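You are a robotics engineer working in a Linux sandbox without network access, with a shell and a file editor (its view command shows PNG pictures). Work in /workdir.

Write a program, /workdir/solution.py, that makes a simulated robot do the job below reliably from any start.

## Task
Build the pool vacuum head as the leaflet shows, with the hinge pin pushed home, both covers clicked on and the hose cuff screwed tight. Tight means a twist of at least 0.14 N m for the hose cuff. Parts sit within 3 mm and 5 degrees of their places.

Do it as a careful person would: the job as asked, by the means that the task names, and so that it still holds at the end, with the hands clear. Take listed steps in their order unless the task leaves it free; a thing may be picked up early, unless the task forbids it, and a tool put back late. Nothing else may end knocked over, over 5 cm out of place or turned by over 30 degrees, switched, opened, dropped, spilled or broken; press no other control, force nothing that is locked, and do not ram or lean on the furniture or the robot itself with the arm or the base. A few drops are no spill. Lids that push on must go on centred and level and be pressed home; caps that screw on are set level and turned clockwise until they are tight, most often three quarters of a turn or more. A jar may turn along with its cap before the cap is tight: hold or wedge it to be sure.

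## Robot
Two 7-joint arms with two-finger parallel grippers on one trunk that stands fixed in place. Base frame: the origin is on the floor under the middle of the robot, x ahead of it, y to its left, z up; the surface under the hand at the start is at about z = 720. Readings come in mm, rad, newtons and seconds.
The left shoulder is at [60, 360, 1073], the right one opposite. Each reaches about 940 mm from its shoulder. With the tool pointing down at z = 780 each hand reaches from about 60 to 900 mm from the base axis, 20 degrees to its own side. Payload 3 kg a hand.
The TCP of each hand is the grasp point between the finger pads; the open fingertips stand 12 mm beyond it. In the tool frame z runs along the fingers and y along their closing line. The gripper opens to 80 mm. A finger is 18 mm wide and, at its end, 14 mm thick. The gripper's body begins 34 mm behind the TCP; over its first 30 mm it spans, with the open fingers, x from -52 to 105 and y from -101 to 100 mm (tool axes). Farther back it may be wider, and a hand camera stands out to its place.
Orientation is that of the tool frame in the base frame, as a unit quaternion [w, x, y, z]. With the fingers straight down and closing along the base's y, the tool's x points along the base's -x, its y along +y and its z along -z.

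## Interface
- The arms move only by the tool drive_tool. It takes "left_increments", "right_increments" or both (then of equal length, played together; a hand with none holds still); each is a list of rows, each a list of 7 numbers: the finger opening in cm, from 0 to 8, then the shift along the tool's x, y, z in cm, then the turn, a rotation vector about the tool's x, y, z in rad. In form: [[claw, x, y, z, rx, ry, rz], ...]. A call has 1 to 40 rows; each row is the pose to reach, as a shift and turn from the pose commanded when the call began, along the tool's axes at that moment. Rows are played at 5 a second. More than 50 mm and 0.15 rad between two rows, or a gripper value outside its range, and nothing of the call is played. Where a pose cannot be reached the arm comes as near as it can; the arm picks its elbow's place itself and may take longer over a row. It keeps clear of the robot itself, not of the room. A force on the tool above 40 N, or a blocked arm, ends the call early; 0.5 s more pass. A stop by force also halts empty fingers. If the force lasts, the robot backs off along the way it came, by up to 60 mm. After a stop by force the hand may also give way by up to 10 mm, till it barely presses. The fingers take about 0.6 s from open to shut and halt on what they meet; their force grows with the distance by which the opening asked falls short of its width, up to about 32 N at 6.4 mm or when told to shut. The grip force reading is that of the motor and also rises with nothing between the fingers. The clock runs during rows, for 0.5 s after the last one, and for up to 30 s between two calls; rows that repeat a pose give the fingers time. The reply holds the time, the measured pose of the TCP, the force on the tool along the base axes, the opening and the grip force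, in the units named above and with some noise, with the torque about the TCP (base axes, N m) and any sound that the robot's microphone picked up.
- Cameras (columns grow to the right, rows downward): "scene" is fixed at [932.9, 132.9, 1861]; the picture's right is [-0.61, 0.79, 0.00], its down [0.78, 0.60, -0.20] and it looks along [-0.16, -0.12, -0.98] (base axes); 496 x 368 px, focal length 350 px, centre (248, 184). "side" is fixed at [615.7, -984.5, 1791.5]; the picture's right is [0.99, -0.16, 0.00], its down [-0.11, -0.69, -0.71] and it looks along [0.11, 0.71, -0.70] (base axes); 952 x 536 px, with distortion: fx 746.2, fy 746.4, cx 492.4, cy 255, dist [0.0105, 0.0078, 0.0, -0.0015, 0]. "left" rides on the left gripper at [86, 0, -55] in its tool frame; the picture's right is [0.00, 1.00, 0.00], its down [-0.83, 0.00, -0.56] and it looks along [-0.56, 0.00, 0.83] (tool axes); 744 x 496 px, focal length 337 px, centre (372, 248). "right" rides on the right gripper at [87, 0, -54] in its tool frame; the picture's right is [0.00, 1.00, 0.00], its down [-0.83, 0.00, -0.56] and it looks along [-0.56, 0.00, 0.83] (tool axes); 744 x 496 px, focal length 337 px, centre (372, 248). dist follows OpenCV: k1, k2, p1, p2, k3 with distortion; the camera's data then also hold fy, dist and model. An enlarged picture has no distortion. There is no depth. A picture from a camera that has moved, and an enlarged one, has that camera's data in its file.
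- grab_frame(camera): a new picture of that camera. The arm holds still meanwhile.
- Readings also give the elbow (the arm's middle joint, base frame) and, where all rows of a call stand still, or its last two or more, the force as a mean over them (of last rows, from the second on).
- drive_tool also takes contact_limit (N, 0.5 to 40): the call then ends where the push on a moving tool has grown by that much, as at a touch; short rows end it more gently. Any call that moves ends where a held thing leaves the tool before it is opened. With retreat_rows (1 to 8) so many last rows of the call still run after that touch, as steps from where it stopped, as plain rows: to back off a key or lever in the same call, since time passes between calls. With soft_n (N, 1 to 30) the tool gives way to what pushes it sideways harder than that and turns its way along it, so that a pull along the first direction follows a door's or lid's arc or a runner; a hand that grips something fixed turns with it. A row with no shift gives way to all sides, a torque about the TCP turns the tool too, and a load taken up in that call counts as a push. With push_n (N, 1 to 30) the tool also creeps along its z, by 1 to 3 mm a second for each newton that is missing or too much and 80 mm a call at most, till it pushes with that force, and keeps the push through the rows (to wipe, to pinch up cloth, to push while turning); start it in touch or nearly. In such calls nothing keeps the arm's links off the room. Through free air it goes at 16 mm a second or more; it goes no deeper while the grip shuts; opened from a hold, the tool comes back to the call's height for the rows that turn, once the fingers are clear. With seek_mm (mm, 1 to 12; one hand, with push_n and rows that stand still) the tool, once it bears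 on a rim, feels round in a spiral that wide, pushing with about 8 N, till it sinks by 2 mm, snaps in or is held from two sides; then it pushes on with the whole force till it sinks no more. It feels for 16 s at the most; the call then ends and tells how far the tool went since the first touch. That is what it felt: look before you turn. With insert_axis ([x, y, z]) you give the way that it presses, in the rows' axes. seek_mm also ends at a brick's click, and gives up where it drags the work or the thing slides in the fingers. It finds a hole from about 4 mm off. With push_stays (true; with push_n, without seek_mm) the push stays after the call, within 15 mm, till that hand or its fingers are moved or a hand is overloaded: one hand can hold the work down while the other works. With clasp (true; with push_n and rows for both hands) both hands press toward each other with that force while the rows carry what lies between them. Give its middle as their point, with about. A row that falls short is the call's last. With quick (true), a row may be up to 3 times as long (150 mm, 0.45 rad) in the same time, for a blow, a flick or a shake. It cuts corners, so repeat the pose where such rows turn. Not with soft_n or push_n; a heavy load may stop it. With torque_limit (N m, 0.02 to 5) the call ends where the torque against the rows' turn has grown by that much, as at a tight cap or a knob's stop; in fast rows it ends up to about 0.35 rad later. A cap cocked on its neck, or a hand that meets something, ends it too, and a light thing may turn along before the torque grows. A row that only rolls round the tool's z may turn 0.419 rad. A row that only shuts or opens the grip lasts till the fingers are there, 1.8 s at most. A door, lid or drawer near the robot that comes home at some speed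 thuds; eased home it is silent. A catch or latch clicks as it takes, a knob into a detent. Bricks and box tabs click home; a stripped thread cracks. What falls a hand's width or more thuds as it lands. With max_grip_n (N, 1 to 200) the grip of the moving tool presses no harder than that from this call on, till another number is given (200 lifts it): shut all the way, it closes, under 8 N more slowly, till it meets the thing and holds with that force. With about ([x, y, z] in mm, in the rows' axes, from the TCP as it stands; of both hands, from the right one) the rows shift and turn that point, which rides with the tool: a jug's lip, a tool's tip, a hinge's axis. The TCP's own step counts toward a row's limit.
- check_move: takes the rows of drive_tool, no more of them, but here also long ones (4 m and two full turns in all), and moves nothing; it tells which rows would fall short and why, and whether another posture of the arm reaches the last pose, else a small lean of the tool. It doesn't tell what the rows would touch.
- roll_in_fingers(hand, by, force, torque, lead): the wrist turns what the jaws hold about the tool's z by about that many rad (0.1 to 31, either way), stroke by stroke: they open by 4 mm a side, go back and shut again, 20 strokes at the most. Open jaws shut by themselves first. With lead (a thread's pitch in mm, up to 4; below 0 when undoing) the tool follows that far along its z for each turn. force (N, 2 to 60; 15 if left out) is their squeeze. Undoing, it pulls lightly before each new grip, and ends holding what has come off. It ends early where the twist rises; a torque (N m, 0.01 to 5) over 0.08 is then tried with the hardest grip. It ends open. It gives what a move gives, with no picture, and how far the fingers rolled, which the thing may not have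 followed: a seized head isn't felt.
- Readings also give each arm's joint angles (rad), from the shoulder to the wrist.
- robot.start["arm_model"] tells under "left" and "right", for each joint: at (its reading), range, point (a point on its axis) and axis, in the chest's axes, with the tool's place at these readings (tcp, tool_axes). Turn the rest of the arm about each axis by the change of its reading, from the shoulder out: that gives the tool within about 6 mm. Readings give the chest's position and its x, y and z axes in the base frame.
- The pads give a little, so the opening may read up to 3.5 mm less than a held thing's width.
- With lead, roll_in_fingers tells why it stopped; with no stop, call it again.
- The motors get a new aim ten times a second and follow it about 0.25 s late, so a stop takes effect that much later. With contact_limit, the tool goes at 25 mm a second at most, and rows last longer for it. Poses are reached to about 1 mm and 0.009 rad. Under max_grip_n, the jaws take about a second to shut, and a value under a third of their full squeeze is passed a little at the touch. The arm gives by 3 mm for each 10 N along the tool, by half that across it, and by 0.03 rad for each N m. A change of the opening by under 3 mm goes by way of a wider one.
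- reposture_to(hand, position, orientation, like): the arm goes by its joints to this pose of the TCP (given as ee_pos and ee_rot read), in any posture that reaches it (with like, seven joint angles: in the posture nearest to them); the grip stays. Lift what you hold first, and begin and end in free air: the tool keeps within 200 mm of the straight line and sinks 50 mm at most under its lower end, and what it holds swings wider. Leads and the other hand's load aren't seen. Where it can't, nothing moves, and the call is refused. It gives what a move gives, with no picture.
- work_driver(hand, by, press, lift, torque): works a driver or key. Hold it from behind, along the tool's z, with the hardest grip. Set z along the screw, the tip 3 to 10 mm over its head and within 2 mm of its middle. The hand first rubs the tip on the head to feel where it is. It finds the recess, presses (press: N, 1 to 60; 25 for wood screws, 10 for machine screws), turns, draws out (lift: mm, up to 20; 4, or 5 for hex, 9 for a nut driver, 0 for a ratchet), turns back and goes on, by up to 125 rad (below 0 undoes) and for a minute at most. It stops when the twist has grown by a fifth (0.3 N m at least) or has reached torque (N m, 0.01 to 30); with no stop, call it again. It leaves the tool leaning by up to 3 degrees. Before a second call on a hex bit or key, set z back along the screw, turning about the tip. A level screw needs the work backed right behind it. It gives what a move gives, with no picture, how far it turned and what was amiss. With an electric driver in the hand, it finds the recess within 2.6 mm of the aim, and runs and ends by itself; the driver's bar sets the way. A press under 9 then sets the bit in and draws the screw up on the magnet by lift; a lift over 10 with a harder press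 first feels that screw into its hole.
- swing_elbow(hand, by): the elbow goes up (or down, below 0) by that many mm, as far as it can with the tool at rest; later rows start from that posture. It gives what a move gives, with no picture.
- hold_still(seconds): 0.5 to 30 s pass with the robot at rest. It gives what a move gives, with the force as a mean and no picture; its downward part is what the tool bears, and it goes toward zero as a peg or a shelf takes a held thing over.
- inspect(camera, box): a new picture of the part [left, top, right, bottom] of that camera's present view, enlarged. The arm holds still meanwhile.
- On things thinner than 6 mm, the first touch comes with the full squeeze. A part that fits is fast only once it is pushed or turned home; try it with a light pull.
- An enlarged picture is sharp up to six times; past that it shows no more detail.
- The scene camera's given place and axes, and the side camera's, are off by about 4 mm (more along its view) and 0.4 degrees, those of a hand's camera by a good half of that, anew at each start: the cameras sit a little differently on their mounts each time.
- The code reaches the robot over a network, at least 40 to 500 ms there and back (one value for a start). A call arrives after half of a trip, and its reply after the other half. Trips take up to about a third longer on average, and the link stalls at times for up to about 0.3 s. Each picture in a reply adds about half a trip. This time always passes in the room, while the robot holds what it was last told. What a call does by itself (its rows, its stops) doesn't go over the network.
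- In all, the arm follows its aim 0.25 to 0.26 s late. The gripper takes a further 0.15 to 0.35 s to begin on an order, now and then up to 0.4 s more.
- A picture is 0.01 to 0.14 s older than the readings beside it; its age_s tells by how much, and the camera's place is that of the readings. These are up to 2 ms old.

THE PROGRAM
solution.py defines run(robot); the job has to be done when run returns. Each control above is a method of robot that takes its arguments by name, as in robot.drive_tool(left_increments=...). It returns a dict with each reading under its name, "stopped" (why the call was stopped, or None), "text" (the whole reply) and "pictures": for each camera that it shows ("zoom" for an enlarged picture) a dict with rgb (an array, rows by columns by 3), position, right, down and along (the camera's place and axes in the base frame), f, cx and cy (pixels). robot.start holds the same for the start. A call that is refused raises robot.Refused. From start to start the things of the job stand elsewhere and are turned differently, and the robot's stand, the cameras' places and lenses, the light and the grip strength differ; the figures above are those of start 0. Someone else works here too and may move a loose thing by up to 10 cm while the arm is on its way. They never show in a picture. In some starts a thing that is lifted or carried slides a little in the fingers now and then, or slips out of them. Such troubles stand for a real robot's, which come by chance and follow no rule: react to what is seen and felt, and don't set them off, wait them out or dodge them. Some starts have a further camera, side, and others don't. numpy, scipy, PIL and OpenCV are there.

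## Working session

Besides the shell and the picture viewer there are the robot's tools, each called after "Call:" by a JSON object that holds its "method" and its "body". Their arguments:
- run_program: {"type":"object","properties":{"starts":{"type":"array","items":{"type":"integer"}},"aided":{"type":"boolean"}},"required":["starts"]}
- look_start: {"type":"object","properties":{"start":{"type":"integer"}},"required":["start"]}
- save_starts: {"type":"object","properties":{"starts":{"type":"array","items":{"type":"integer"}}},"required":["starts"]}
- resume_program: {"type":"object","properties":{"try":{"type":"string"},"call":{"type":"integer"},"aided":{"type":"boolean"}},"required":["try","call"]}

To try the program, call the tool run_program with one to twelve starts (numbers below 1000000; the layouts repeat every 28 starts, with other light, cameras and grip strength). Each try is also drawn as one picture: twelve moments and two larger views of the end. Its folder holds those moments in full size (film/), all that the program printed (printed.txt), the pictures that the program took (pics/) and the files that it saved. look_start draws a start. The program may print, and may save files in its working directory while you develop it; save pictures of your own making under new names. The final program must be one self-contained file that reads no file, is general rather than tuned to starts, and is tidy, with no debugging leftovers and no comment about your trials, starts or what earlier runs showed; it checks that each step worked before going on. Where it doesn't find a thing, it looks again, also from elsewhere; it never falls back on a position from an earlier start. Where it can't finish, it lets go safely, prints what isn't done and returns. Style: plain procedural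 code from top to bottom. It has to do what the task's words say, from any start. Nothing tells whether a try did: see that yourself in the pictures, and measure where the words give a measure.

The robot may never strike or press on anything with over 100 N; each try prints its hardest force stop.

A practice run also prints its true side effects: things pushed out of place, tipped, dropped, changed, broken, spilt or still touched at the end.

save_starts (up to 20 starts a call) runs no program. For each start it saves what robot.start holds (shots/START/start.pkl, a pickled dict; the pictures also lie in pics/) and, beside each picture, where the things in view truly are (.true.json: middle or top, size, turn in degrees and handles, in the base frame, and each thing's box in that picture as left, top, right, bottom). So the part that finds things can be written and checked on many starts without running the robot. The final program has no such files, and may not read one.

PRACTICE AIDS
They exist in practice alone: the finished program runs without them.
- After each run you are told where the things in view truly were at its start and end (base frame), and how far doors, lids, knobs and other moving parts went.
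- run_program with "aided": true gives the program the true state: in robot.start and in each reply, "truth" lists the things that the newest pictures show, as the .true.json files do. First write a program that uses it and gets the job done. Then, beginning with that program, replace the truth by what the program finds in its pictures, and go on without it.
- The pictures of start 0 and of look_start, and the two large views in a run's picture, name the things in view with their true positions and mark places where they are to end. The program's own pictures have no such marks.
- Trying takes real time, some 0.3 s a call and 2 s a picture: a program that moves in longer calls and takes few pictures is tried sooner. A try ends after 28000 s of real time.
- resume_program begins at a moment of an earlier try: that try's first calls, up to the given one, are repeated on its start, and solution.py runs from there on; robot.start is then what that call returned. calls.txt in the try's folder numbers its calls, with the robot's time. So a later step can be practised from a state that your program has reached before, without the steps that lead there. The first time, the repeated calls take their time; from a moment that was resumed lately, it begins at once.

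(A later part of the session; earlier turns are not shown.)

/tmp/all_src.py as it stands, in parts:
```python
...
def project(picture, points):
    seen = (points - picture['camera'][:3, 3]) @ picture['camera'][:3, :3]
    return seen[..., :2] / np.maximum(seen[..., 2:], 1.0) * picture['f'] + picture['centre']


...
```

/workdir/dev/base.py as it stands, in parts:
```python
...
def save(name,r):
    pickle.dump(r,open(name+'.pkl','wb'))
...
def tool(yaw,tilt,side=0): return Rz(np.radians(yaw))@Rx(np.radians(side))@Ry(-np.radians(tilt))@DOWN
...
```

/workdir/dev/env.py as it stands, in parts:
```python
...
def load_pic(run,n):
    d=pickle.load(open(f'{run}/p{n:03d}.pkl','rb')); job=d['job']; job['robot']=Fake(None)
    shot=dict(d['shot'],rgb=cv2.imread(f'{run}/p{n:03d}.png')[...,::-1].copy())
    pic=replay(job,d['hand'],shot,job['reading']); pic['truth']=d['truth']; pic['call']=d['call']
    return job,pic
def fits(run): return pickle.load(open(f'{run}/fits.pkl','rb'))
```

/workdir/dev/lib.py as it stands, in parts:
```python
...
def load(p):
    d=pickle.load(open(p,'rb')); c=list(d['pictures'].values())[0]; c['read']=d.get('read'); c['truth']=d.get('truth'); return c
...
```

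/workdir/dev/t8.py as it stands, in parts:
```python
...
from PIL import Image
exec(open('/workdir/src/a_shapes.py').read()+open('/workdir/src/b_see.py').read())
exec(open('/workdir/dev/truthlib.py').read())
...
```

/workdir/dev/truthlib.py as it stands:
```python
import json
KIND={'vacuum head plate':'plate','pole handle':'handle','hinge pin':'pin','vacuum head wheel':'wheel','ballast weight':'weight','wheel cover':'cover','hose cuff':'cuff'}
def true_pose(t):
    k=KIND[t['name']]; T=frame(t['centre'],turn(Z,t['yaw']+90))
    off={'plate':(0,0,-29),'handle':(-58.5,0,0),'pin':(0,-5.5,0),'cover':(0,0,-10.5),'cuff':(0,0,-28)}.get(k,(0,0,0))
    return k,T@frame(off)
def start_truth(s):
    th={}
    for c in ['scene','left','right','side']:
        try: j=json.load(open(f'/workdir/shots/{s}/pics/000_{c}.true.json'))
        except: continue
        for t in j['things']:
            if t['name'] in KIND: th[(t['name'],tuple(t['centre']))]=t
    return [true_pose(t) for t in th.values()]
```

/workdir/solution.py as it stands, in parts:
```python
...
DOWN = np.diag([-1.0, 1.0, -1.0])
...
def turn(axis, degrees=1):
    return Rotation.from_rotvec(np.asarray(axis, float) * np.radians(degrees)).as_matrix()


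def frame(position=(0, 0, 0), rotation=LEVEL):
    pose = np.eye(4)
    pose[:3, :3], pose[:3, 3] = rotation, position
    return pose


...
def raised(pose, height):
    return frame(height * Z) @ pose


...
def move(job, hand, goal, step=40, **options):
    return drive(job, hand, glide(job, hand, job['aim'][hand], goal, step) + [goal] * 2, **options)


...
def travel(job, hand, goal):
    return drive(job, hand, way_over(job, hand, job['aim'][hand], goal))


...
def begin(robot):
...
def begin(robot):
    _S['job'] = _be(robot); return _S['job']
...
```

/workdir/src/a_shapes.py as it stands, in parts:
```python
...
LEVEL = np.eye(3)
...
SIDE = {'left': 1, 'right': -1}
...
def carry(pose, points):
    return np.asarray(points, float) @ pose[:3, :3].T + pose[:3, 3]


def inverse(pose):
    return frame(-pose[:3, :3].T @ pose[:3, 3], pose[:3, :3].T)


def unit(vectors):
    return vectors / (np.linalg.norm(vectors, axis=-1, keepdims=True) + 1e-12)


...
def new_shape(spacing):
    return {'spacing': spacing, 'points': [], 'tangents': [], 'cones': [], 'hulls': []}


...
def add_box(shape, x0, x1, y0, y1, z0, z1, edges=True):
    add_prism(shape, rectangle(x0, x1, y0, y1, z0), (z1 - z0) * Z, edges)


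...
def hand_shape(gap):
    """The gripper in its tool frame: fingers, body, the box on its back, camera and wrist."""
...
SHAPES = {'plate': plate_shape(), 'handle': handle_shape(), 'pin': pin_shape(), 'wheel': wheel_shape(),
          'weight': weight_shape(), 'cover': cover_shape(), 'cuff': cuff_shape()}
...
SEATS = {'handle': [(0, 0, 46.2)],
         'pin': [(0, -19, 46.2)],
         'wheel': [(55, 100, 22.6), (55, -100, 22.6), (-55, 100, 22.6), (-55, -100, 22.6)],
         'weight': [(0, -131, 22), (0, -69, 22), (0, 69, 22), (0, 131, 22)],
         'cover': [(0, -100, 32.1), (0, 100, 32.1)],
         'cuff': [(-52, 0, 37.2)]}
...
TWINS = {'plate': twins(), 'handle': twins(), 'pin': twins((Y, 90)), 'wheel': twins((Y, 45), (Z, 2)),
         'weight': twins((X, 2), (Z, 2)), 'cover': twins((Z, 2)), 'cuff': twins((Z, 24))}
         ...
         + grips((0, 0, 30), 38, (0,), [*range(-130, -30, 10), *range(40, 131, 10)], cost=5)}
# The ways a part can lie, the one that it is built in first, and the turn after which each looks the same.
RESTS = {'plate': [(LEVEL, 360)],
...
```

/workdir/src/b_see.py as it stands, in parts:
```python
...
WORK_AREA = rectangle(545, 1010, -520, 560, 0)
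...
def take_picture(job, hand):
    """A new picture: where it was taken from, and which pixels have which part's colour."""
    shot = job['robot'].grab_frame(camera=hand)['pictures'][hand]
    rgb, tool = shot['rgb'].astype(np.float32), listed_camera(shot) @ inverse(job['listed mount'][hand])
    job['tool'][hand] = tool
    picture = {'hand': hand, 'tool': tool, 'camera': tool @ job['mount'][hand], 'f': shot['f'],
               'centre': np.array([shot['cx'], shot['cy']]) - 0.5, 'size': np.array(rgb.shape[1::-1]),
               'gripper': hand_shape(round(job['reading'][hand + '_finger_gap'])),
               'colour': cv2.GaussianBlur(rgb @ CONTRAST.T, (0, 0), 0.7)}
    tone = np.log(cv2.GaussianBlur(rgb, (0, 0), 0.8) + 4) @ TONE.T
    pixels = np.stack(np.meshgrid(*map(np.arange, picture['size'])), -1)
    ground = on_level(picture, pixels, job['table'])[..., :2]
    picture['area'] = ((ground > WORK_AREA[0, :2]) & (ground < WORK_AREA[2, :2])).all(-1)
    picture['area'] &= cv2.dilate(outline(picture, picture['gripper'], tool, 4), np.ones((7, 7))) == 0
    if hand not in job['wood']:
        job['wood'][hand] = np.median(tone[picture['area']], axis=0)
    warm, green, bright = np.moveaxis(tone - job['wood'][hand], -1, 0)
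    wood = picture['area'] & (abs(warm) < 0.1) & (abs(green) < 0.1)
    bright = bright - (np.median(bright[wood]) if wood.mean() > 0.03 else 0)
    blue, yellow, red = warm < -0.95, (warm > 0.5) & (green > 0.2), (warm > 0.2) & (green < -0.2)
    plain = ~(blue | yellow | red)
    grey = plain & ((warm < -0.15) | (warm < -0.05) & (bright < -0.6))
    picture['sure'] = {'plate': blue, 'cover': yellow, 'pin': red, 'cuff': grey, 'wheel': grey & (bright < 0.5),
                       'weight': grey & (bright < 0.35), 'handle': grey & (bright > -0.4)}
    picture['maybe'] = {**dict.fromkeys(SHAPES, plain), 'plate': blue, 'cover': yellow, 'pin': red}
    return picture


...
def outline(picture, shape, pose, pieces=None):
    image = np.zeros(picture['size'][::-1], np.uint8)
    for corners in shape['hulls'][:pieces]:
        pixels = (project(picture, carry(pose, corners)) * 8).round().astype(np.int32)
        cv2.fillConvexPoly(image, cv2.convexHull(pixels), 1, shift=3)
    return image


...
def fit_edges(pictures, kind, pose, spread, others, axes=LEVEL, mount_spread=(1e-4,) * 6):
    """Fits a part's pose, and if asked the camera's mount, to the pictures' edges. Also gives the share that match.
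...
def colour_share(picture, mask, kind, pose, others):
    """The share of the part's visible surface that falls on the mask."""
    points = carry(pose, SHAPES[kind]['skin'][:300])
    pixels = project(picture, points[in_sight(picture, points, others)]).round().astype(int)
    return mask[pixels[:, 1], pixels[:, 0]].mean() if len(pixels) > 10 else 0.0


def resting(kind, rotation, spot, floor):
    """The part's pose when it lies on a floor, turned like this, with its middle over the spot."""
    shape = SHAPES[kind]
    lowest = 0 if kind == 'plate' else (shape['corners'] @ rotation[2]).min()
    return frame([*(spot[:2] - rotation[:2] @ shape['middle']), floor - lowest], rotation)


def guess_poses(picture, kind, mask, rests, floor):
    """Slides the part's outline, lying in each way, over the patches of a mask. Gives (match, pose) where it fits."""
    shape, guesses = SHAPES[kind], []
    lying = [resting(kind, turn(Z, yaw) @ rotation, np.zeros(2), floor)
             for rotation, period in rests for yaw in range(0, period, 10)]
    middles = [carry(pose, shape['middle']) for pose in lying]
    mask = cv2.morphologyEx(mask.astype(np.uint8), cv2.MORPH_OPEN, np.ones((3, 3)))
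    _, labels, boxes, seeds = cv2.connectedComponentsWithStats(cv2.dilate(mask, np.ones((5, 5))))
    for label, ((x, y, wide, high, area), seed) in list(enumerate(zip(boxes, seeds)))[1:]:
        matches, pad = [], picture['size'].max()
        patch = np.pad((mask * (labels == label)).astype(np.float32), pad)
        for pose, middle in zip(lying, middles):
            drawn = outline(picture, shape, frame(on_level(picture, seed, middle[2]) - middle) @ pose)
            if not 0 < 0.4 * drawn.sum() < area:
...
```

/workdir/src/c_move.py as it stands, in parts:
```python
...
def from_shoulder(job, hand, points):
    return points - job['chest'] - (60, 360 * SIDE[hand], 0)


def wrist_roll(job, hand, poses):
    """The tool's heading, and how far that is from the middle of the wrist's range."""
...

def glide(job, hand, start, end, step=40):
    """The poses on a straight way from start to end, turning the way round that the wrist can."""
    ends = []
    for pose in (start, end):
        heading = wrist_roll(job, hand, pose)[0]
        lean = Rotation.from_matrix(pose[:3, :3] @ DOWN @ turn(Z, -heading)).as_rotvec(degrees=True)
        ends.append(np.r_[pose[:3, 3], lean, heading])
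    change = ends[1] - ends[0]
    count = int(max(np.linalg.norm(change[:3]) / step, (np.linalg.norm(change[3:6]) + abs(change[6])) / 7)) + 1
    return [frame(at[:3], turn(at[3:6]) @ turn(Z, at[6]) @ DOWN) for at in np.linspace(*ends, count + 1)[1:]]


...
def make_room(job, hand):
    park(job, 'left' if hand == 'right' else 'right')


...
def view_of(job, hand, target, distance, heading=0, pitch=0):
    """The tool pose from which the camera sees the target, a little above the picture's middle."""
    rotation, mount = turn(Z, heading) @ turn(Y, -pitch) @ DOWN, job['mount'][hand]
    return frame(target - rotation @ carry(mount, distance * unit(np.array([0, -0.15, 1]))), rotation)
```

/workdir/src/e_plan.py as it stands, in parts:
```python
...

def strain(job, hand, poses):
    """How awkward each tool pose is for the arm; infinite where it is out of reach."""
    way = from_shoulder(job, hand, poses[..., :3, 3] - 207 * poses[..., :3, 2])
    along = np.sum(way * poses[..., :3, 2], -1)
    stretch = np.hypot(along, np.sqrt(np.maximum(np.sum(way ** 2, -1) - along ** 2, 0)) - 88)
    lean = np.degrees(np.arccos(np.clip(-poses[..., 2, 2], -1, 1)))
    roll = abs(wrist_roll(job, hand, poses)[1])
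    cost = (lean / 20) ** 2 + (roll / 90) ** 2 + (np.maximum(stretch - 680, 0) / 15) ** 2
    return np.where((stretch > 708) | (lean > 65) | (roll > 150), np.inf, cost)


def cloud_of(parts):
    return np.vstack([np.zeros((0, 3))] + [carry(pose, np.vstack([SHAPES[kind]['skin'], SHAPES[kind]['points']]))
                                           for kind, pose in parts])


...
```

View /workdir/runs/020_start0/film.png

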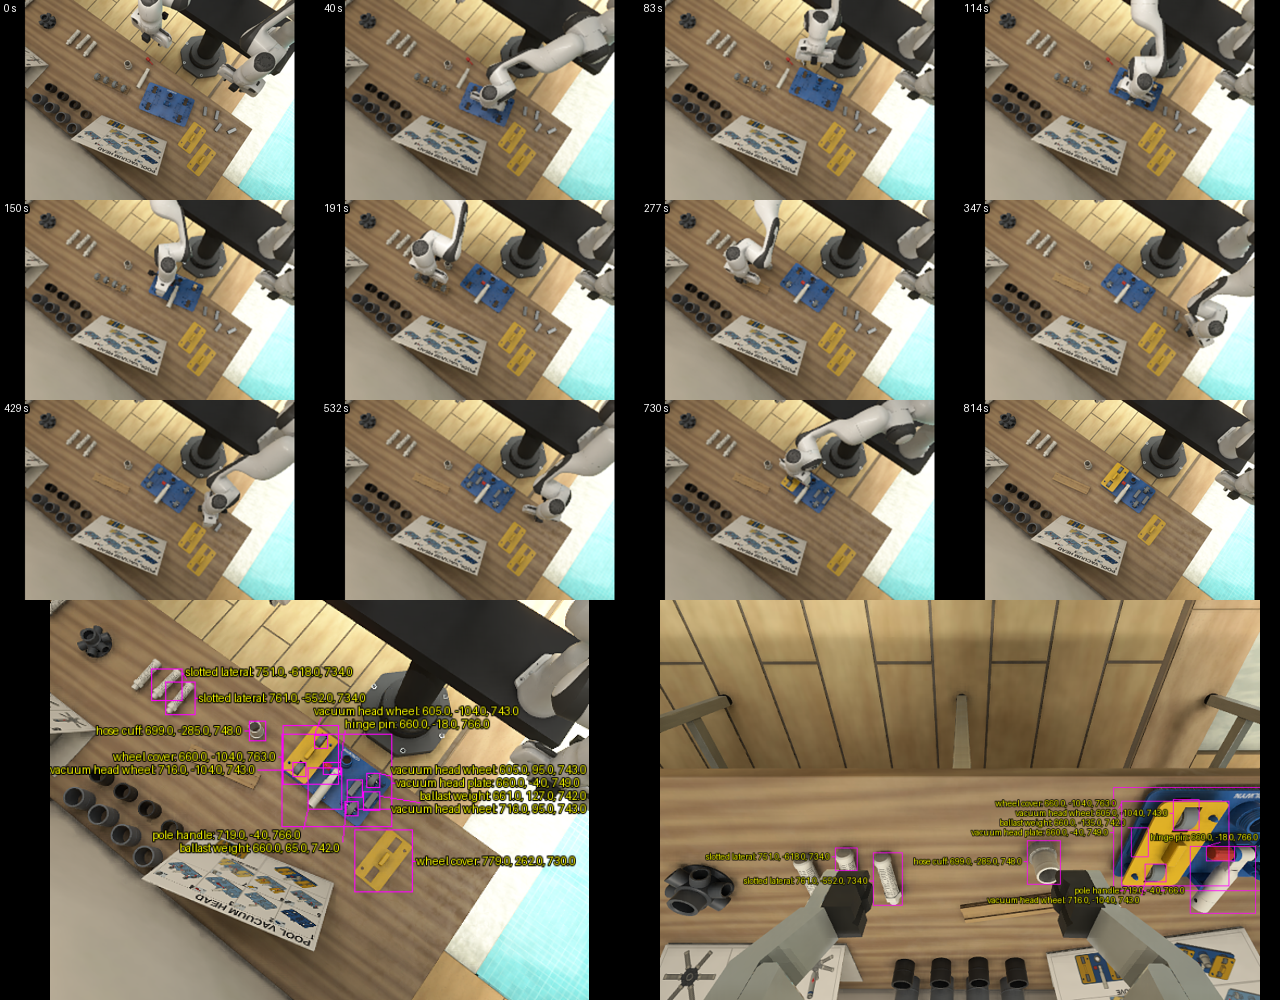

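```bash
cd /workdir && python dev/show.py 020_start0 -k weight -c 2 69 70 103 104
```

```text
(no output)
```

View /workdir/m0.png

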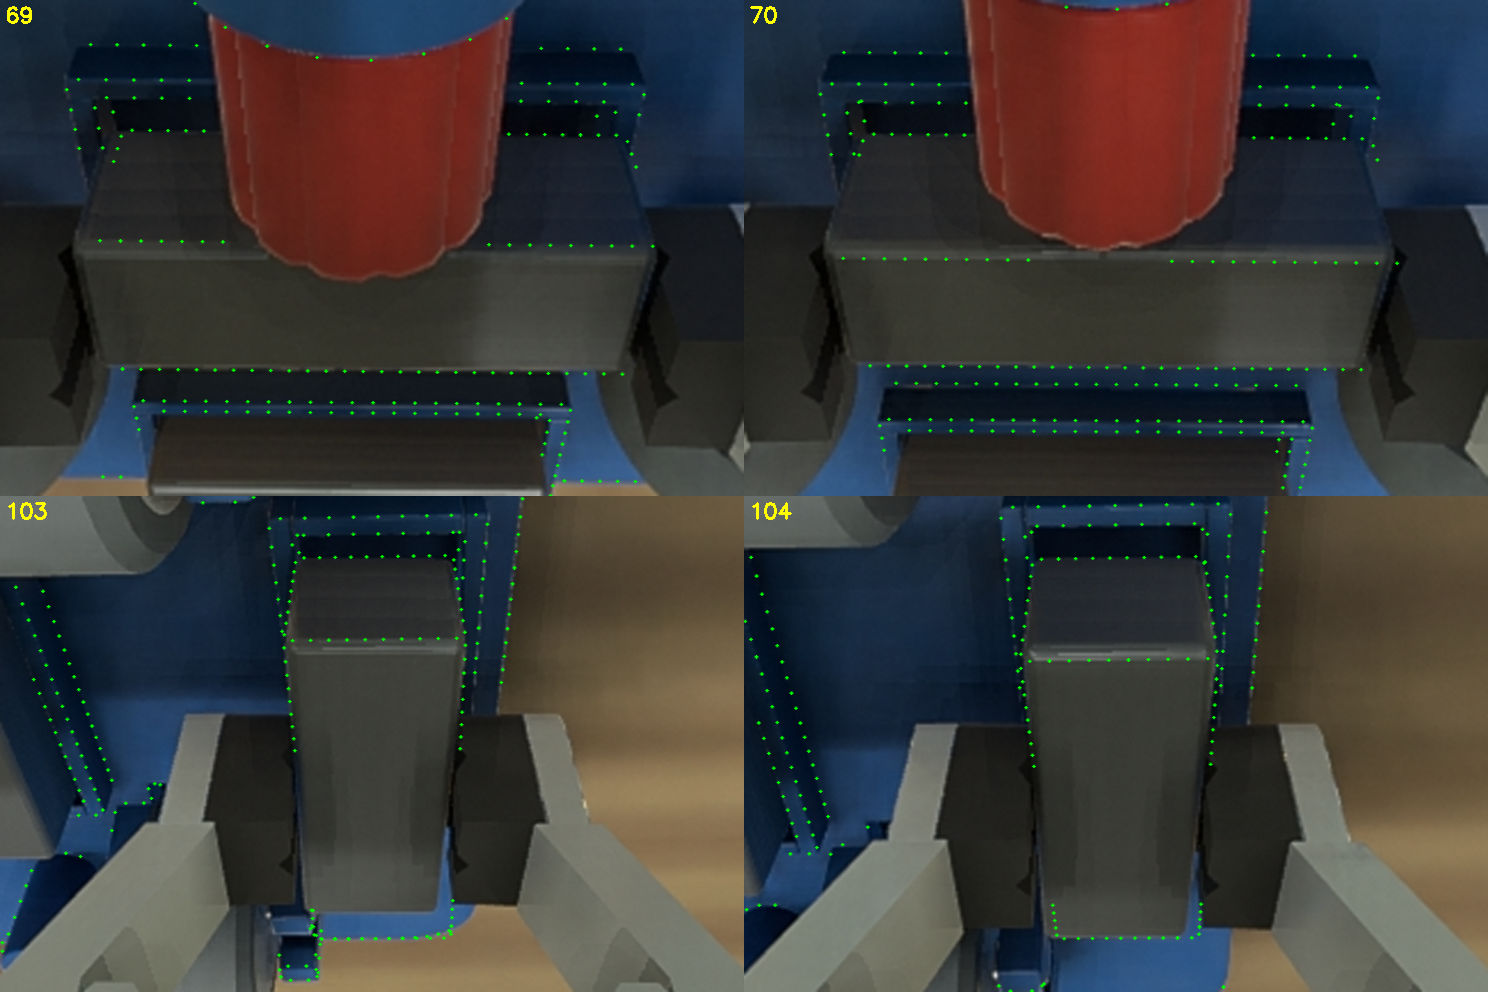

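```bash
cd /workdir && grep -h "< calibrate" runs/020_start*/log.txt runs/018_start3/log.txt; cat > /tmp/h.py <<'E'
exec(open('/workdir/dev/env.py').read())
np.set_printoptions(precision=1)
for run in sys.argv[1:]:
    last=None
    for f in fits(run):
        if f['on'] in SIDE:
            d=pickle.load(open(f"{run}/p{f['n'][0]:03d}.pkl",'rb')); 
            job=d['job']; tool=job['tool'][f['on']]
            m=SHAPES[f['kind']]['middle']
            b=carry(inverse(tool)@f['before'],m); a=carry(inverse(tool)@f['pose'],m)
            rot=Rotation.from_matrix(tool[:3,:3].T@f['pose'][:3,:3]@f['before'][:3,:3].T@tool[:3,:3]).as_rotvec(degrees=True)
            if last!=(f['kind'],round(job['reading'][f['on']+'_finger_gap']/5)) or f['n'][0]>ln+1: print('\n',f['n'][0],f['kind'],f['on'][0],'gap',job['reading'][f['on']+'_finger_gap'],'start',b,end=' | '); k=0
            if k<3: print(a,'%.1f'%rot[1],end=' ')
            k+=1; last=(f['kind'],round(job['reading'][f['on']+'_finger_gap']/5)); ln=f['n'][0]
E
python /tmp/h.py runs/020_start0 runs/020_start3
```

```text
< calibrate (True, np.float64(0.78), np.float64(720.180719862073), [[-1.03, -0.41, -2.54, -0.21, 0.01, -0.11], [0.0, 0.0, 0.0, 0.0, 0.0, 0.0]])
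< calibrate (True, np.float64(0.82), np.float64(720.6383073545394), [[-1.03, -0.41, -2.54, -0.21, 0.01, -0.11], [-0.24, 4.78, -1.95, 0.21, -0.26, -0.02]])
< calibrate (True, np.float64(0.77), np.float64(720.0845052722234), [[1.72, 1.12, -0.37, 0.3, -0.16, 0.08], [0.0, 0.0, 0.0, 0.0, 0.0, 0.0]])
< calibrate (True, np.float64(0.79), np.float64(720.0866685537165), [[1.72, 1.12, -0.37, 0.3, -0.16, 0.08], [1.33, 0.72, 1.1, -0.17, 0.03, 0.17]])
< calibrate (True, np.float64(0.77), np.float64(720.1357124193567), [[1.92, 0.66, -0.38, 0.2, -0.2, 0.04], [0.0, 0.0, 0.0, 0.0, 0.0, 0.0]])
< calibrate (True, np.float64(0.8), np.float64(720.4772152631119), [[1.92, 0.66, -0.38, 0.2, -0.2, 0.04], [0.7, 0.56, 0.8, -0.24, 0.2, -0.0]])

 18 handle r gap 25.9 start [-0.4 -0.   7.7] | [-0.2  0.7  7.3] -0.3 [-0.2  0.8  7.2] -0.0 [-0.2  0.8  7.2] 0.1 
 24 pin r gap 19.7 start [-17.3   0.    7.7] | [-16.6   0.4   7.4] 0.3 [-15.6   0.5   6.7] 0.1 [-16.2   0.5   7. ] -0.2 
 34 wheel r gap 19.1 start [ 0.2 -0.  19. ] | [ 0.8  0.4 21.1] -0.0 [ 1.   0.4 20.9] 0.0 [ 1.6  0.5 20.6] 0.0 
 42 wheel r gap 19.3 start [-1.   0.  19.3] | [-0.6  0.5 18.7] -0.0 [-0.4  0.5 18.5] -0.0 [-0.4  0.6 18.5] -0.0 
 48 wheel r gap 19.6 start [ 0.6 -0.  19.1] | [ 1.2  0.4 18.5] -0.0 [ 1.5  0.4 18. ] 0.0 [ 1.3  0.5 18.4] -0.0 
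 54 wheel r gap 19.4 start [ 0.6  0.  18.9] | [ 1.6  0.4 18. ] -0.0 [ 2.   0.5 17.6] 0.0 [ 1.7  0.6 18. ] -0.0 
 60 weight l gap 19.4 start [-0.2  0.  12.4] | [ 0.8 -0.4 12.9] 0.5 [ 2.4 -0.5 12.1] -0.7 [ 1.5 -0.6 12. ] 0.9 
 67 weight l gap 55.5 start [-0.8  0.  10.2] | [-1.8 -0.  11.7] 3.0 [-1.  -0.1 11.2] -3.9 [-1.9 -0.1 11.9] -3.1 
 86 weight l gap 55.3 start [-1.1  0.  12.2] | [ 1.  -0.1 13. ] -2.4 [-0.4 -0.1 14.6] 5.8 [-1.3 -0.2 15.4] -3.8 
 94 weight l gap 19.4 start [-1.1 -0.  11.3] | [-0.8 -0.3 10.9] 1.5 [-0.3 -0.5 10.7] -1.4 [ 0.  -0.6 10.5] 0.0 
 102 weight l gap 19.7 start [-0.7  0.  11.2] | [-0.9 -0.2 10.7] 1.6 [-0.5 -0.4  9.1] -5.7 [-0.4 -0.4 10.2] 5.6 
 114 weight l gap 19.8 start [ 0.1  0.  11.3] | [-0.  -0.3 11.8] 0.1 [ 1.2 -0.3 10.4] 1.6 [ 1.1 -0.3 10.5] -0.0 
 130 weight l gap 55.7 start [-0.4 -0.  10.2] | [-1.3 -0.1 11.8] 3.1 [-1.2 -0.1 11.7] -3.9 [-0.8 -0.2 11.4] -0.0 
 137 cover l gap 13.1 start [ 0.2 -0.  11.6] | [ 0.5 -1.  15.8] -0.2 [ 0.5 -1.2 15.9] -0.0 [ 0.6 -1.3 15.8] -0.2 
 18 handle r gap 25.7 start [-2.4 -0.   4.2] | [-2.3  0.6  2.9] -0.2 [-2.3  0.6  2.8] -0.1 [-2.4  0.6  2.9] -0.4 
 24 pin r gap 19.6 start [-18.    0.    8.5] | [-18.4   0.5   8.1] 0.2 [-17.4   0.6   7.4] -0.2 [-18.3   0.7   7.8] -0.3 
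 34 wheel r gap 19.5 start [ 0.1  0.  19. ] | [-0.1  0.3 18.3] 0.0 [ 0.4  0.4 18.1] 0.0 [ 0.6  0.5 18. ] -0.0 
 40 wheel r gap 19.5 start [ 0.3  0.  19.2] | [ 0.6  0.3 18.6] -0.0 [ 0.8  0.4 18.4] 0.0 [ 0.8  0.5 18.5] -0.0 
 46 wheel r gap 19.3 start [-0.2 -0.  19.5] | [-0.3  0.3 18.8] -0.0 [-0.   0.4 18.4] 0.0 [-0.3  0.4 18.7] 0.0 
 52 wheel r gap 19.6 start [-0.5  0.  19.1] | [ 0.   0.3 17.9] -0.0 [ 0.3  0.4 17.6] 0.0 [ 0.2  0.4 17.8] -0.0 
 58 weight l gap 19.6 start [ 0.3  0.  11.2] | [ 0.9 -0.3 10.7] 1.0 [ 2.4 -0.3 10. ] -1.7 [ 2.6 -0.5 10. ] 0.3 
 64 weight l gap 55.6 start [ 0.4  0.  11.2] | [ 1.4 -0.1 10.1] 4.4 [ 0.5 -0.2 10.7] -4.7 [ 0.3 -0.3 10.8] -0.7 
 81 weight l gap 55.8 start [-0.4  0.  11. ] | [-2. -0. 12.] 3.3 [-0.6 -0.  11. ] -3.8 [-0.7 -0.  11.1] -0.1 
 98 weight l gap 55.8 start [ 0.1  0.  11.4] | [ 1.4 -0.2 10.2] -0.4 [-0.3 -0.2 11.6] -2.7 [-0.5 -0.2 11.8] -0.1 
 105 weight l gap 19.9 start [-0.2  0.  10.9] | [ 0.2 -0.3  9.4] -1.9 [ 0.4 -0.6  9.9] 3.0 [ 0.7 -0.6  9.7] 0.1 
 112 weight l gap 19.7 start [ 0.6  0.  11. ] | [ 0.7 -0.2  9.7] 1.8 [ 1.3 -0.2  8. ] -4.0 [ 1.4 -0.2  9. ] 3.9 
 120 cover l gap 13.6 start [ 1.9 -0.  10.1] | [ 1.6 -0.6  9.9] 0.0 [ 1.7 -0.8 10. ] 0.0 [ 1.6 -0.8 10. ] -0.0 
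 126 cover l gap 13.6 start [ 3.8 -0.   9.2] | [ 3.5 -0.5  8.9] 0.3 [ 3.4 -0.7  8.8] -0.1 [ 3.3 -0.7  8.8] 0.0 
 132 cuff r gap 37.0 start [-0.  -0.  14.8] | [ 0.2  0.5 14.1] 0.2 [ 0.3  0.6 14.1] -0.0 [ 0.3  0.6 14.1] 0.1 
```

```bash
cd /workdir && cat > /tmp/h.py <<'E'
exec(open('/workdir/dev/env.py').read())
ims=[]
for run,n in (('runs/020_start0',16),('runs/020_start0',58),('runs/020_start0',15),('runs/020_start3',8)):
    job,pic=load_pic(run,n); gap=job['reading'][pic['hand']+'_finger_gap']
    im=cv2.resize(pic['rgb'][250:430,182:562],None,fx=2,fy=2,interpolation=cv2.INTER_CUBIC)
    im=(255*(im/255.)**0.6).astype(np.uint8)
    sh=new_shape(2)
    for side in (-1,1): add_box(sh,-9,9,side*gap/2,side*(gap/2+14),-10,12)
    for u,v in (project(pic,carry(pic['tool'],np.array(sh['points'])))-(182,250)+.5)*2-.5: cv2.circle(im,(int(u*8+.5),int(v*8+.5)),6,(0,255,0),-1,cv2.LINE_AA,3)
    cv2.putText(im,'%s %d %.1f'%(pic['hand'],n,gap),(5,22),0,.7,(255,255,0),2); ims.append(im)
Image.fromarray(np.vstack([np.hstack(ims[:2]),np.hstack(ims[2:])])).save('m0.png')
E
python /tmp/h.py
```

```text
(no output)
```

View /workdir/m0.png

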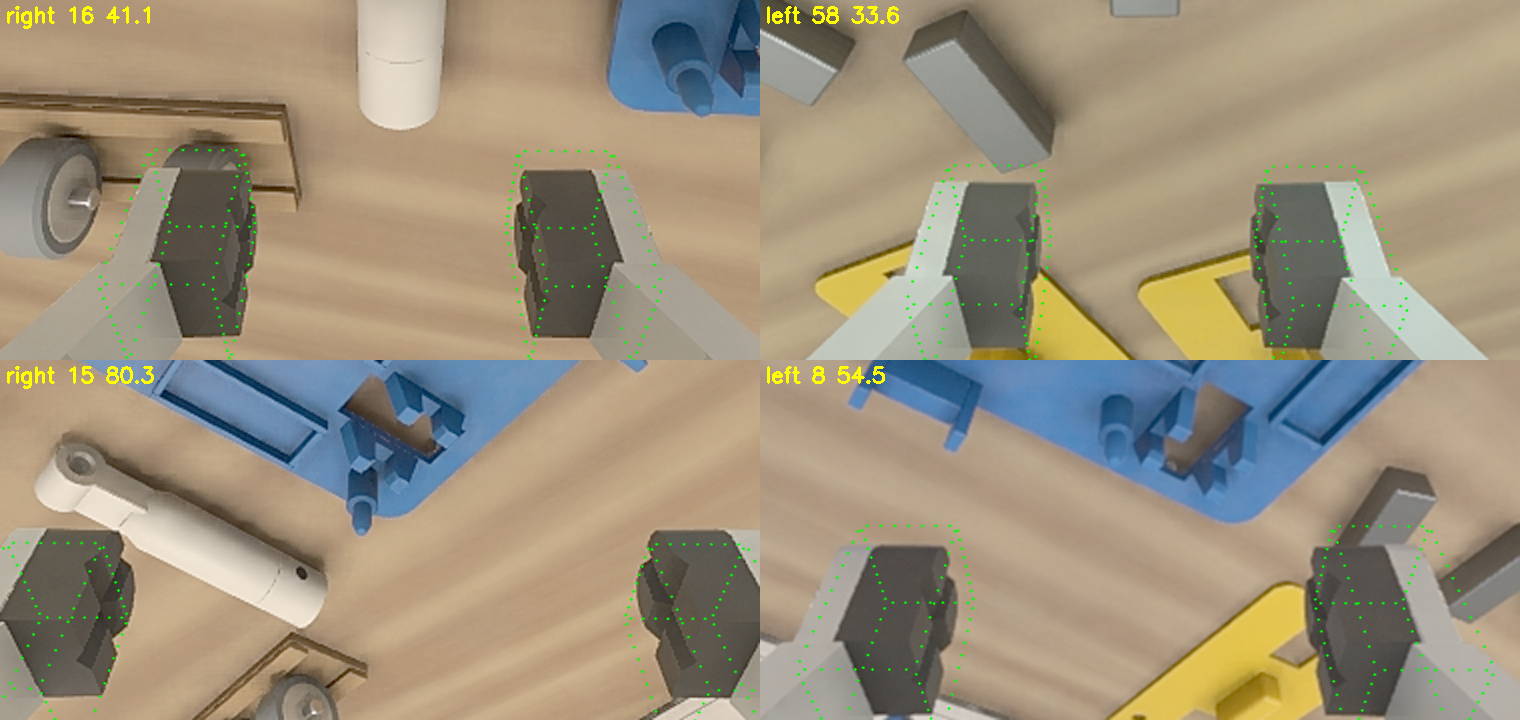

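```bash
cd /workdir && cat > dev/e13.py <<'E'


def run(robot):
    job = begin(robot)
    hand = 'right'
    for gap, pitch in ((40, 0), (14, 0), (70, 0), (40, 25)):
        job['gap'][hand] = gap
        pose = frame((600, -440, 745), turn(Y, -pitch) @ DOWN)
        travel(job, hand, pose)
        move(job, hand, raised(pose, -22), 1.0, contact_limit=2)
        r = job['reading']
        print(gap, pitch, r[hand + '_ee_pos'], r[hand + '_force'], bool(r['stopped']))
        for k in range(2):
            move(job, hand, raised(job['aim'][hand], -1.5), 0.5)
            r = job['reading']
            print('   ', r[hand + '_ee_pos'], r[hand + '_mean force'])
        move(job, hand, pose)
    print([k for k in r])
E
cat src/[a-y]_*.py dev/e13.py > solution.py
```

```text
(no output)
```

Call:
{"method": "run_program", "body": {"starts": [3], "aided": true}}

```text
start 3: the program ran to its end; ended at 47 s after 20 calls; force stops 0; side effects: none; picture: runs/021_start3/film.png
truly, at the start (base frame, mm): vacuum head plate middle [741.0, 26.0, 749.0], turned -89.0 degrees; pole handle middle [648.0, -188.0, 733.0], turned -66.0 degrees; hinge pin middle [604.0, -304.0, 730.0], turned -64.0 degrees; vacuum head wheel middle [847.0, -189.0, 748.0], turned -96.0 degrees; ballast weight middle [619.0, 473.0, 728.0], turned -109.0 degrees; vacuum head wheel middle [841.0, -248.0, 748.0], turned -96.0 degrees; ballast weight middle [646.0, 359.0, 728.0], turned -96.0 degrees; vacuum head wheel middle [833.0, -308.0, 748.0], turned -96.0 degrees; ballast weight middle [670.0, 306.0, 728.0], turned -82.0 degrees; vacuum head wheel middle [830.0, -368.0, 748.0], turned -96.0 degrees; ballast weight middle [682.0, 238.0, 728.0], turned -66.0 degrees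; wheel cover middle [892.0, 448.0, 730.0], turned -72.0 degrees; wheel cover middle [823.0, 292.0, 730.0], turned -85.0 degrees; hose cuff middle [719.0, -334.0, 748.0], turned -66.0 degrees
truly, at the end (base frame, mm): vacuum head plate middle [741.0, 26.0, 749.0], turned -89.0 degrees; pole handle middle [648.0, -188.0, 733.0], turned -66.0 degrees; hinge pin middle [604.0, -304.0, 730.0], turned -64.0 degrees; vacuum head wheel middle [847.0, -189.0, 748.0], turned -96.0 degrees; ballast weight middle [619.0, 473.0, 728.0], turned -109.0 degrees; vacuum head wheel middle [841.0, -248.0, 748.0], turned -96.0 degrees; ballast weight middle [646.0, 359.0, 728.0], turned -96.0 degrees; vacuum head wheel middle [833.0, -308.0, 748.0], turned -96.0 degrees; ballast weight middle [670.0, 306.0, 728.0], turned -82.0 degrees; vacuum head wheel middle [830.0, -368.0, 748.0], turned -96.0 degrees; ballast weight middle [682.0, 238.0, 728.0], turned -66.0 degrees; wheel cover middle [892.0, 448.0, 730.0], turned -72.0 degrees; wheel cover middle [823.0, 292.0, 730.0], turned -85.0 degrees; hose cuff middle [719.0, -334.0, 748.0], turned -66.0 degrees; slotted lateral middle [761.0, -552.0, 734.0], turned -87.0 degrees; slotted lateral middle [751.0, -618.0, 734.0], turned -92.0 degrees
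40 0 [599.6, -439.7, 732.4] [-0.9, 0.1, -0.1] True
    [599.7, -439.7, 732.4] [-0.36, 0.06, 2.45]
    [599.7, -439.9, 732.4] [-2.56, 0.21, 7.95]
14 0 [599.5, -440.4, 732.3] [0.0, -0.5, 0.0] True
    [599.6, -440.5, 732.3] [-1.07, 0.23, 2.58]
    [599.6, -440.5, 732.3] [-5.55, 1.44, 8.28]
70 0 [600.1, -440.7, 732.3] [0.0, -0.9, 0.0] True
    [600.2, -440.7, 732.2] [-0.28, 0.22, 2.68]
    [600.2, -440.7, 732.2] [-2.24, 0.21, 7.56]
40 25 [600.1, -439.8, 735.0] [-0.5, 0.0, -0.1] True
    [600.3, -439.6, 735.0] [-1.61, -0.81, 4.49]
    [600.2, -439.6, 735.0] [-2.1, -0.31, 6.61]
['stopped', 'text', 'time_s', 'left_ee_pos', 'left_ee_rot', 'left_force', 'left_mean force', 'left_wrist_torque', 'left_finger_gap', 'left_gripper_force', 'left_joint angles', 'left_elbow', 'right_ee_pos', 'right_ee_rot', 'right_force', 'right_mean force', 'right_wrist_torque', 'right_finger_gap', 'right_gripper_force', 'right_joint angles', 'right_elbow', "right joints allow a turn about the tool's z of", 'chest position', 'chest axes', 'truth', 'pictures']
```

```bash
cd /workdir && cp -r src /tmp/src_020 && python - <<'E'
p='src/a_shapes.py'; s=open(p).read()
s=s[:s.index("# The ways a part can lie")]+'''# The turn on the table after which a part looks the same.
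PERIODS = {'plate': 360, 'handle': 360, 'pin': 360, 'wheel': 180, 'weight': 180, 'cover': 180, 'cuff': 1}
'''
open(p,'w').write(s)

p='src/b_see.py'; s=open(p).read()
s=s.replace("hand_shape(round(job['reading'][hand + '_finger_gap']))","hand_shape(round(job['reading'][hand + '_finger_gap']) + 3)")
s=s.replace('''def guess_poses(picture, kind, mask, rests, floor):
    """Slides the part's outline, lying in each way, over the patches of a mask. Gives (match, pose) where it fits."""
    shape, guesses = SHAPES[kind], []
    lying = [resting(kind, turn(Z, yaw) @ rotation, np.zeros(2), floor)
             for rotation, period in rests for yaw in range(0, period, 10)]
''','''def guess_poses(picture, kind, mask, floor):
    """Slides the outline of the part, lying level, over the patches of a mask. Gives (match, pose) where it fits."""
    shape, guesses = SHAPES[kind], []
    lying = [resting(kind, turn(Z, yaw), np.zeros(2), floor) for yaw in range(0, PERIODS[kind], 10)]
''')
s+='''

def support(pictures, votes, points):
    """How well each set of points agrees with the pictures' votes, from -1 to 1."""
    total = 0
    for picture, vote in zip(pictures, votes):
        column, row = np.moveaxis(project(picture, points).round().astype(int).clip(0, picture['size'] - 1), -1, 0)
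        total = total + vote[row, column].mean(-1)
    return total / len(pictures)


def likely_spots(pictures, votes, table, spacing):
    """The points over the table at which the pictures' votes meet, the likeliest first."""
    grid = np.mgrid[WORK_AREA[0, 0]:WORK_AREA[2, 0]:6, WORK_AREA[0, 1]:WORK_AREA[2, 1]:6, table + 8:table + 70:8]
    grid, spots = grid.reshape(3, -1).T, []
    scores = support(pictures, [cv2.GaussianBlur(vote, (0, 0), 4) for vote in votes], grid[:, None])
    scores -= (grid[:, 2] - table) / 500
    while len(spots) < 5 and scores.max() > 0.05:
        spots.append(grid[scores.argmax()])
        scores[np.linalg.norm(grid - spots[-1], axis=1) < spacing] = -1
    return spots


def twin_angles(kind, rotations, like):
    """The angle from each rotation to the nearest one in which the part looks as it does in another."""
    traces = np.einsum('...ij,kij->...k', rotations, like @ TWINS[kind][:, :3, :3])
    return np.degrees(np.arccos(np.clip((traces.max(-1) - 1) / 2, -1, 1)))


def tumbled_poses(pictures, votes, kind, spot, table):
    """Lets many random poses near a spot climb toward the pictures' votes. Gives the best that differ."""
    shape, chance, count = SHAPES[kind], np.random.default_rng(0), 300
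    points = shape['skin'][:80] - shape['middle']
    middles, rotations = spot + chance.normal(size=(count, 3)) * 10, Rotation.random(count, chance).as_matrix()
    merits = np.full(count, -9.0)
    for size in np.geomspace(1, 0.08, 120):
        new_middles = middles + chance.normal(size=(count, 3)) * size * shape['radius'] / 4
        new_rotations = turn(chance.normal(size=(count, 3)), size * 20) @ rotations
        placed = points @ new_rotations.transpose(0, 2, 1) + new_middles[:, None]
        merit = support(pictures, votes, placed) - np.maximum(table - placed[..., 2].min(1), 0) / 20
        better = merit > merits
        middles[better], rotations[better], merits[better] = new_middles[better], new_rotations[better], merit[better]
    poses, best = [], merits.max()
    while len(poses) < 8 and merits.max() > max(0.1, best - 0.25):
        k = merits.argmax()
        poses.append(frame(middles[k] - rotations[k] @ shape['middle'], rotations[k]))
        merits[twin_angles(kind, rotations, rotations[k]) < 20] = -9
    return poses
'''
open(p,'w').write(s)

p='src/c_move.py'; s=open(p).read()
s=s.replace('''def glide(''','''def strain(job, hand, poses):
    """How awkward each tool pose is for the arm; infinite where it is out of reach."""
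    way = from_shoulder(job, hand, poses[..., :3, 3] - 207 * poses[..., :3, 2])
    along = np.sum(way * poses[..., :3, 2], -1)
    stretch = np.hypot(along, np.sqrt(np.maximum(np.sum(way ** 2, -1) - along ** 2, 0)) - 88)
    lean = np.degrees(np.arccos(np.clip(-poses[..., 2, 2], -1, 1)))
    roll = abs(wrist_roll(job, hand, poses)[1])
    cost = (lean / 20) ** 2 + (roll / 90) ** 2 + (np.maximum(stretch - 680, 0) / 15) ** 2
    return np.where((stretch > 708) | (lean > 65) | (roll > 150), np.inf, cost)


def glide(''',1)
s+='''

def look_round(job, target, distance=200):
    """Close pictures of a spot from up to three sides, by the hand on its side."""
    hand, pictures = 'left' if target[1] > 0 else 'right', []
    make_room(job, hand)
    for heading in (-70, 0, 70):
        views = [view_of(job, hand, target, distance + extra, heading - 30 * SIDE[hand], pitch)
                 for pitch, extra in ((0, 0), (20, 70))]
        views = [view for view in views if strain(job, hand, view) < np.inf]
        if views:
            travel(job, hand, views[0])
            pictures.append(take_picture(job, hand))
    return pictures
'''
open(p,'w').write(s)

p='src/e_plan.py'; s=open(p).read()
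s=s.replace(s[s.index("def strain("):s.index("def cloud_of")],"")
open(p,'w').write(s)
E
cat > src/d_find.py <<'E'


# ---------------------------------------------------------------- Keeping track of the parts
# A thing has a kind, is on the table, on the plate or in a hand, and has its place in the frame of that.

COUNTS = {'plate': 1, **{kind: len(seats) for kind, seats in SEATS.items()}}
MATCH = 0.45
# How far off a part may be from where it is thought to be: shifts along, and turns about, three axes.
STEADY = [(2, 2, 0.3, 0.1, 0.1, 1), (6, 6, 0.5, 0.3, 0.3, 3)]
LYING = [(4, 4, 0.15, 0.2, 0.2, 5), (12, 12, 0.4, 0.6, 0.6, 15)]
ASKEW = [(4, 4, 2, 2, 2, 5), (10, 10, 6, 8, 8, 15)]
HELD = [(0.5, 0.8, 0.5, 0.5, 0.5, 0.7), (0.5, 0.8, 5, 0.5, 0.7, 0.7), (3, 0.8, 4, 1.5, 6, 1.5), (8, 1, 10, 4, 18, 4)]
SET_DOWN = {'handle': (2, 1, 1, 3, 2, 2), 'pin': (0.5, 3, 0.5, 0.5, 0.5, 0.5), 'wheel': (2, 1, 3, 3, 3, 3),
            'weight': (1.5, 1.5, 3, 6, 6, 3), 'cover': (1, 1, 3, 2, 2, 1), 'cuff': (1, 1, 2, 3, 3, 3)}
# Rounds of views that cover the table, as (hand, x, y, heading); later rounds look from elsewhere.
SURVEYS = [[('left', 640, 260, 0), ('right', 640, -260, 0)],
           [('left', 700, 380, -20), ('left', 600, 90, 0), ('right', 700, -360, 20), ('right', 600, -90, 0)],
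           [('left', 660, 200, 70), ('left', 700, 250, -80), ('right', 660, -200, -70), ('right', 700, -250, 80)]]


class Unfinished(Exception):
    """The job cannot go on."""


def base_of(job, on):
    if on in SIDE:
        return job['tool'][on]
    return pose_of(job, job['plate']) if on == 'plate' else np.eye(4)


def pose_of(job, thing):
    return base_of(job, thing['on']) @ thing['place']


def middle_of(job, thing):
    return carry(pose_of(job, thing), SHAPES[thing['kind']]['middle'])


def attach(job, thing, on, pose):
    thing.update(on=on, place=inverse(base_of(job, on)) @ pose)


def things_on(job, on):
    return [thing for thing in job['things'] if thing['on'] == on]


def others_than(job, thing):
    return [(other['kind'], pose_of(job, other)) for other in job['things'] if other is not thing]


def forget(job, thing):
    job['things'] = [other for other in job['things'] if other is not thing]


def lacking(job):
    have = [thing['kind'] for thing in job['things']]
    return [kind for kind, count in COUNTS.items() if have.count(kind) < count]


def over_plate(job, point):
    return (abs(carry(inverse(pose_of(job, job['plate'])), point)[:2]) < (100, 160)).all()


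def measure(job, pictures, thing, spreads, axes=LEVEL):
    """Corrects a thing's place by the pictures, and tells whether it is there.

    The spreads grow wider. A wider one has to match clearly better; the widest is tried only if no other matches.
    """
    kind, start, others, needed = thing['kind'], pose_of(job, thing), others_than(job, thing), MATCH
    for spread in spreads:
        if needed == MATCH or needed < 0.9 and spread is not spreads[-1]:
            pose, share = fit_edges(pictures, kind, start, spread, others, axes)
            if share > needed and any(colour_share(picture, kind, pose, others) > 0.55 for picture in pictures):
                attach(job, thing, thing['on'], pose)
                needed = share + 0.1
    return needed > MATCH


def measure_resting(job, pictures, thing):
    kind = thing['kind']
    if thing['on'] == 'table':
        return measure(job, pictures, thing, ASKEW if kind == 'wheel' else LYING)
    spreads = np.outer((0.25, 1, 3), SET_DOWN[kind])[len(pictures) > 1:].tolist()
    return measure(job, pictures, thing, spreads, pose_of(job, job['plate'])[:3, :3])


def measure_held(job, picture, plan):
    """Measures a part in the fingers. One picture tells little of its distance, so that counts only after a slip."""
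    thing = plan['thing']
    thing['place'] = plan['gripped']
    if not measure(job, [picture], thing, HELD, picture['tool'][:3, :3]):
        return False
    middle, was = (carry(place, SHAPES[thing['kind']]['middle']) for place in (thing['place'], plan['gripped']))
    ray = unit(middle - job['mount'][picture['hand']][:3, 3])
    along = (middle - was) @ ray
    if abs(along) < 3 and np.linalg.norm(middle - was - along * ray) < 1.5:
        thing['place'] = frame(-0.85 * along * ray) @ thing['place']
    else:
        plan['gripped'] = thing['place']
    return True


def known_outlines(job, picture):
    """The pixels that the known parts, other than the plate, account for."""
    known = np.zeros(picture['size'][::-1], np.uint8)
    for kind, pose in others_than(job, job['plate']):
        known |= outline(picture, SHAPES[kind], pose)
    return known > 0


def find_plate(job, pictures):
    """Looks for the plate, with whatever sits on it."""
    plate, found = job['plate'], []
    kinds = {'plate'} | {thing['kind'] for thing in things_on(job, 'plate')}
    for picture in pictures:
        mask = np.any([picture['sure'][kind] for kind in kinds], axis=0) & picture['area']
        for match, pose in guess_poses(picture, 'plate', mask, job['table']):
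            plate['place'] = pose
            pose, share = fit_edges([picture], 'plate', pose, LYING[0], others_than(job, plate))
            found.append((match + share, pose))
    score, pose = max(found, key=lambda sighting: sighting[0], default=(0, plate['place']))
    plate['place'] = pose
    if score > 1.25:
        job['things'].append(plate)


def find_level(job, pictures):
    """Looks for the lacking parts where they lie level on the table. Gives those that it finds."""
    found, added = [], []
    for picture, kind in product(pictures, lacking(job)):
        mask = picture['sure'][kind] & picture['area'] & ~known_outlines(job, picture)
        for match, pose in guess_poses(picture, kind, mask, job['table'] + 5 * (kind == 'wheel')):
            pose, share = fit_edges([picture], kind, pose, (ASKEW if kind == 'wheel' else LYING)[0], others_than(job, None))
            found.append((match + share, {'kind': kind, 'on': 'table', 'place': pose}, picture))
    for score, thing, picture in sorted(found, key=lambda sighting: -sighting[0]):
        drawn = outline(picture, SHAPES[thing['kind']], thing['place']) > 0
        if score > 1.25 and thing['kind'] in lacking(job) and known_outlines(job, picture)[drawn].mean() < 0.45:
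            job['things'].append(thing)
            added.append(thing)
    return added


def votes_for(job, pictures, kind):
    """For each pixel: 1 where it has the part's colour, -1 where it has not, and 0 where other things are in the way."""
    votes = []
    for picture in pictures:
        known = cv2.dilate(known_outlines(job, picture).astype(np.uint8), np.ones((5, 5))) > 0
        vote = np.where(picture['sure'][kind], 1.0, -1.0) * (picture['area'] & ~known)
        votes.append(np.pad(vote[1:-1, 1:-1], 1).astype(np.float32))
    return votes


def find_tumbled(job, kind, spot, guesses=()):
    """Looks closely at a spot for a part that lies any way up, or on other things."""
    pictures, others = look_round(job, spot, 150 + 1.5 * SHAPES[kind]['radius']), others_than(job, None)
    if not pictures:
        return
    votes, found = votes_for(job, pictures, kind), []
    for pose in [*guesses, *tumbled_poses(pictures, votes, kind, spot, job['table'])]:
        for spread in ((4, 4, 4, 8, 8, 8), (2, 2, 2, 4, 4, 4)):
            pose, share = fit_edges(pictures, kind, pose, spread, others)
        found.append((share, support(pictures, votes, carry(pose, SHAPES[kind]['skin'][:300])), pose))
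    share, backing, pose = max(found, key=lambda sighting: sighting[0] + sighting[1] / 2, default=(0, 0, None))
    if share > MATCH and backing > 0.15:
        job['things'].append({'kind': kind, 'on': 'table', 'place': pose})


def take_round(job, views):
    pictures = []
    for hand, x, y, heading in views:
        if abs(y) < 230 or abs(job['aim']['left' if hand == 'right' else 'right'][1, 3]) < 230:
            make_room(job, hand)
        travel(job, hand, frame((x, y, job['table'] + 290), turn(Z, heading) @ DOWN))
        pictures.append(take_picture(job, hand))
    return pictures


def survey(job):
    """Checks that the plate and the loose parts are where they were, and searches for those that are not."""
    known, pictures = things_on(job, 'table'), []
    for views in SURVEYS:
        fresh = take_round(job, views)
        pictures += fresh
        for thing in known if views is SURVEYS[0] else ():
            if not any(measure(job, [picture], dict(thing), LYING[:1]) for picture in fresh):
                forget(job, thing)
        if 'plate' in lacking(job):
            find_plate(job, fresh)
        if 'plate' in lacking(job):
            continue
        for thing in find_level(job, fresh) if not known else ():
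            pass
        if not lacking(job):
            return
    raise Unfinished('cannot find the ' + ' and the '.join(lacking(job)))
E
```

```text
(no output)
```

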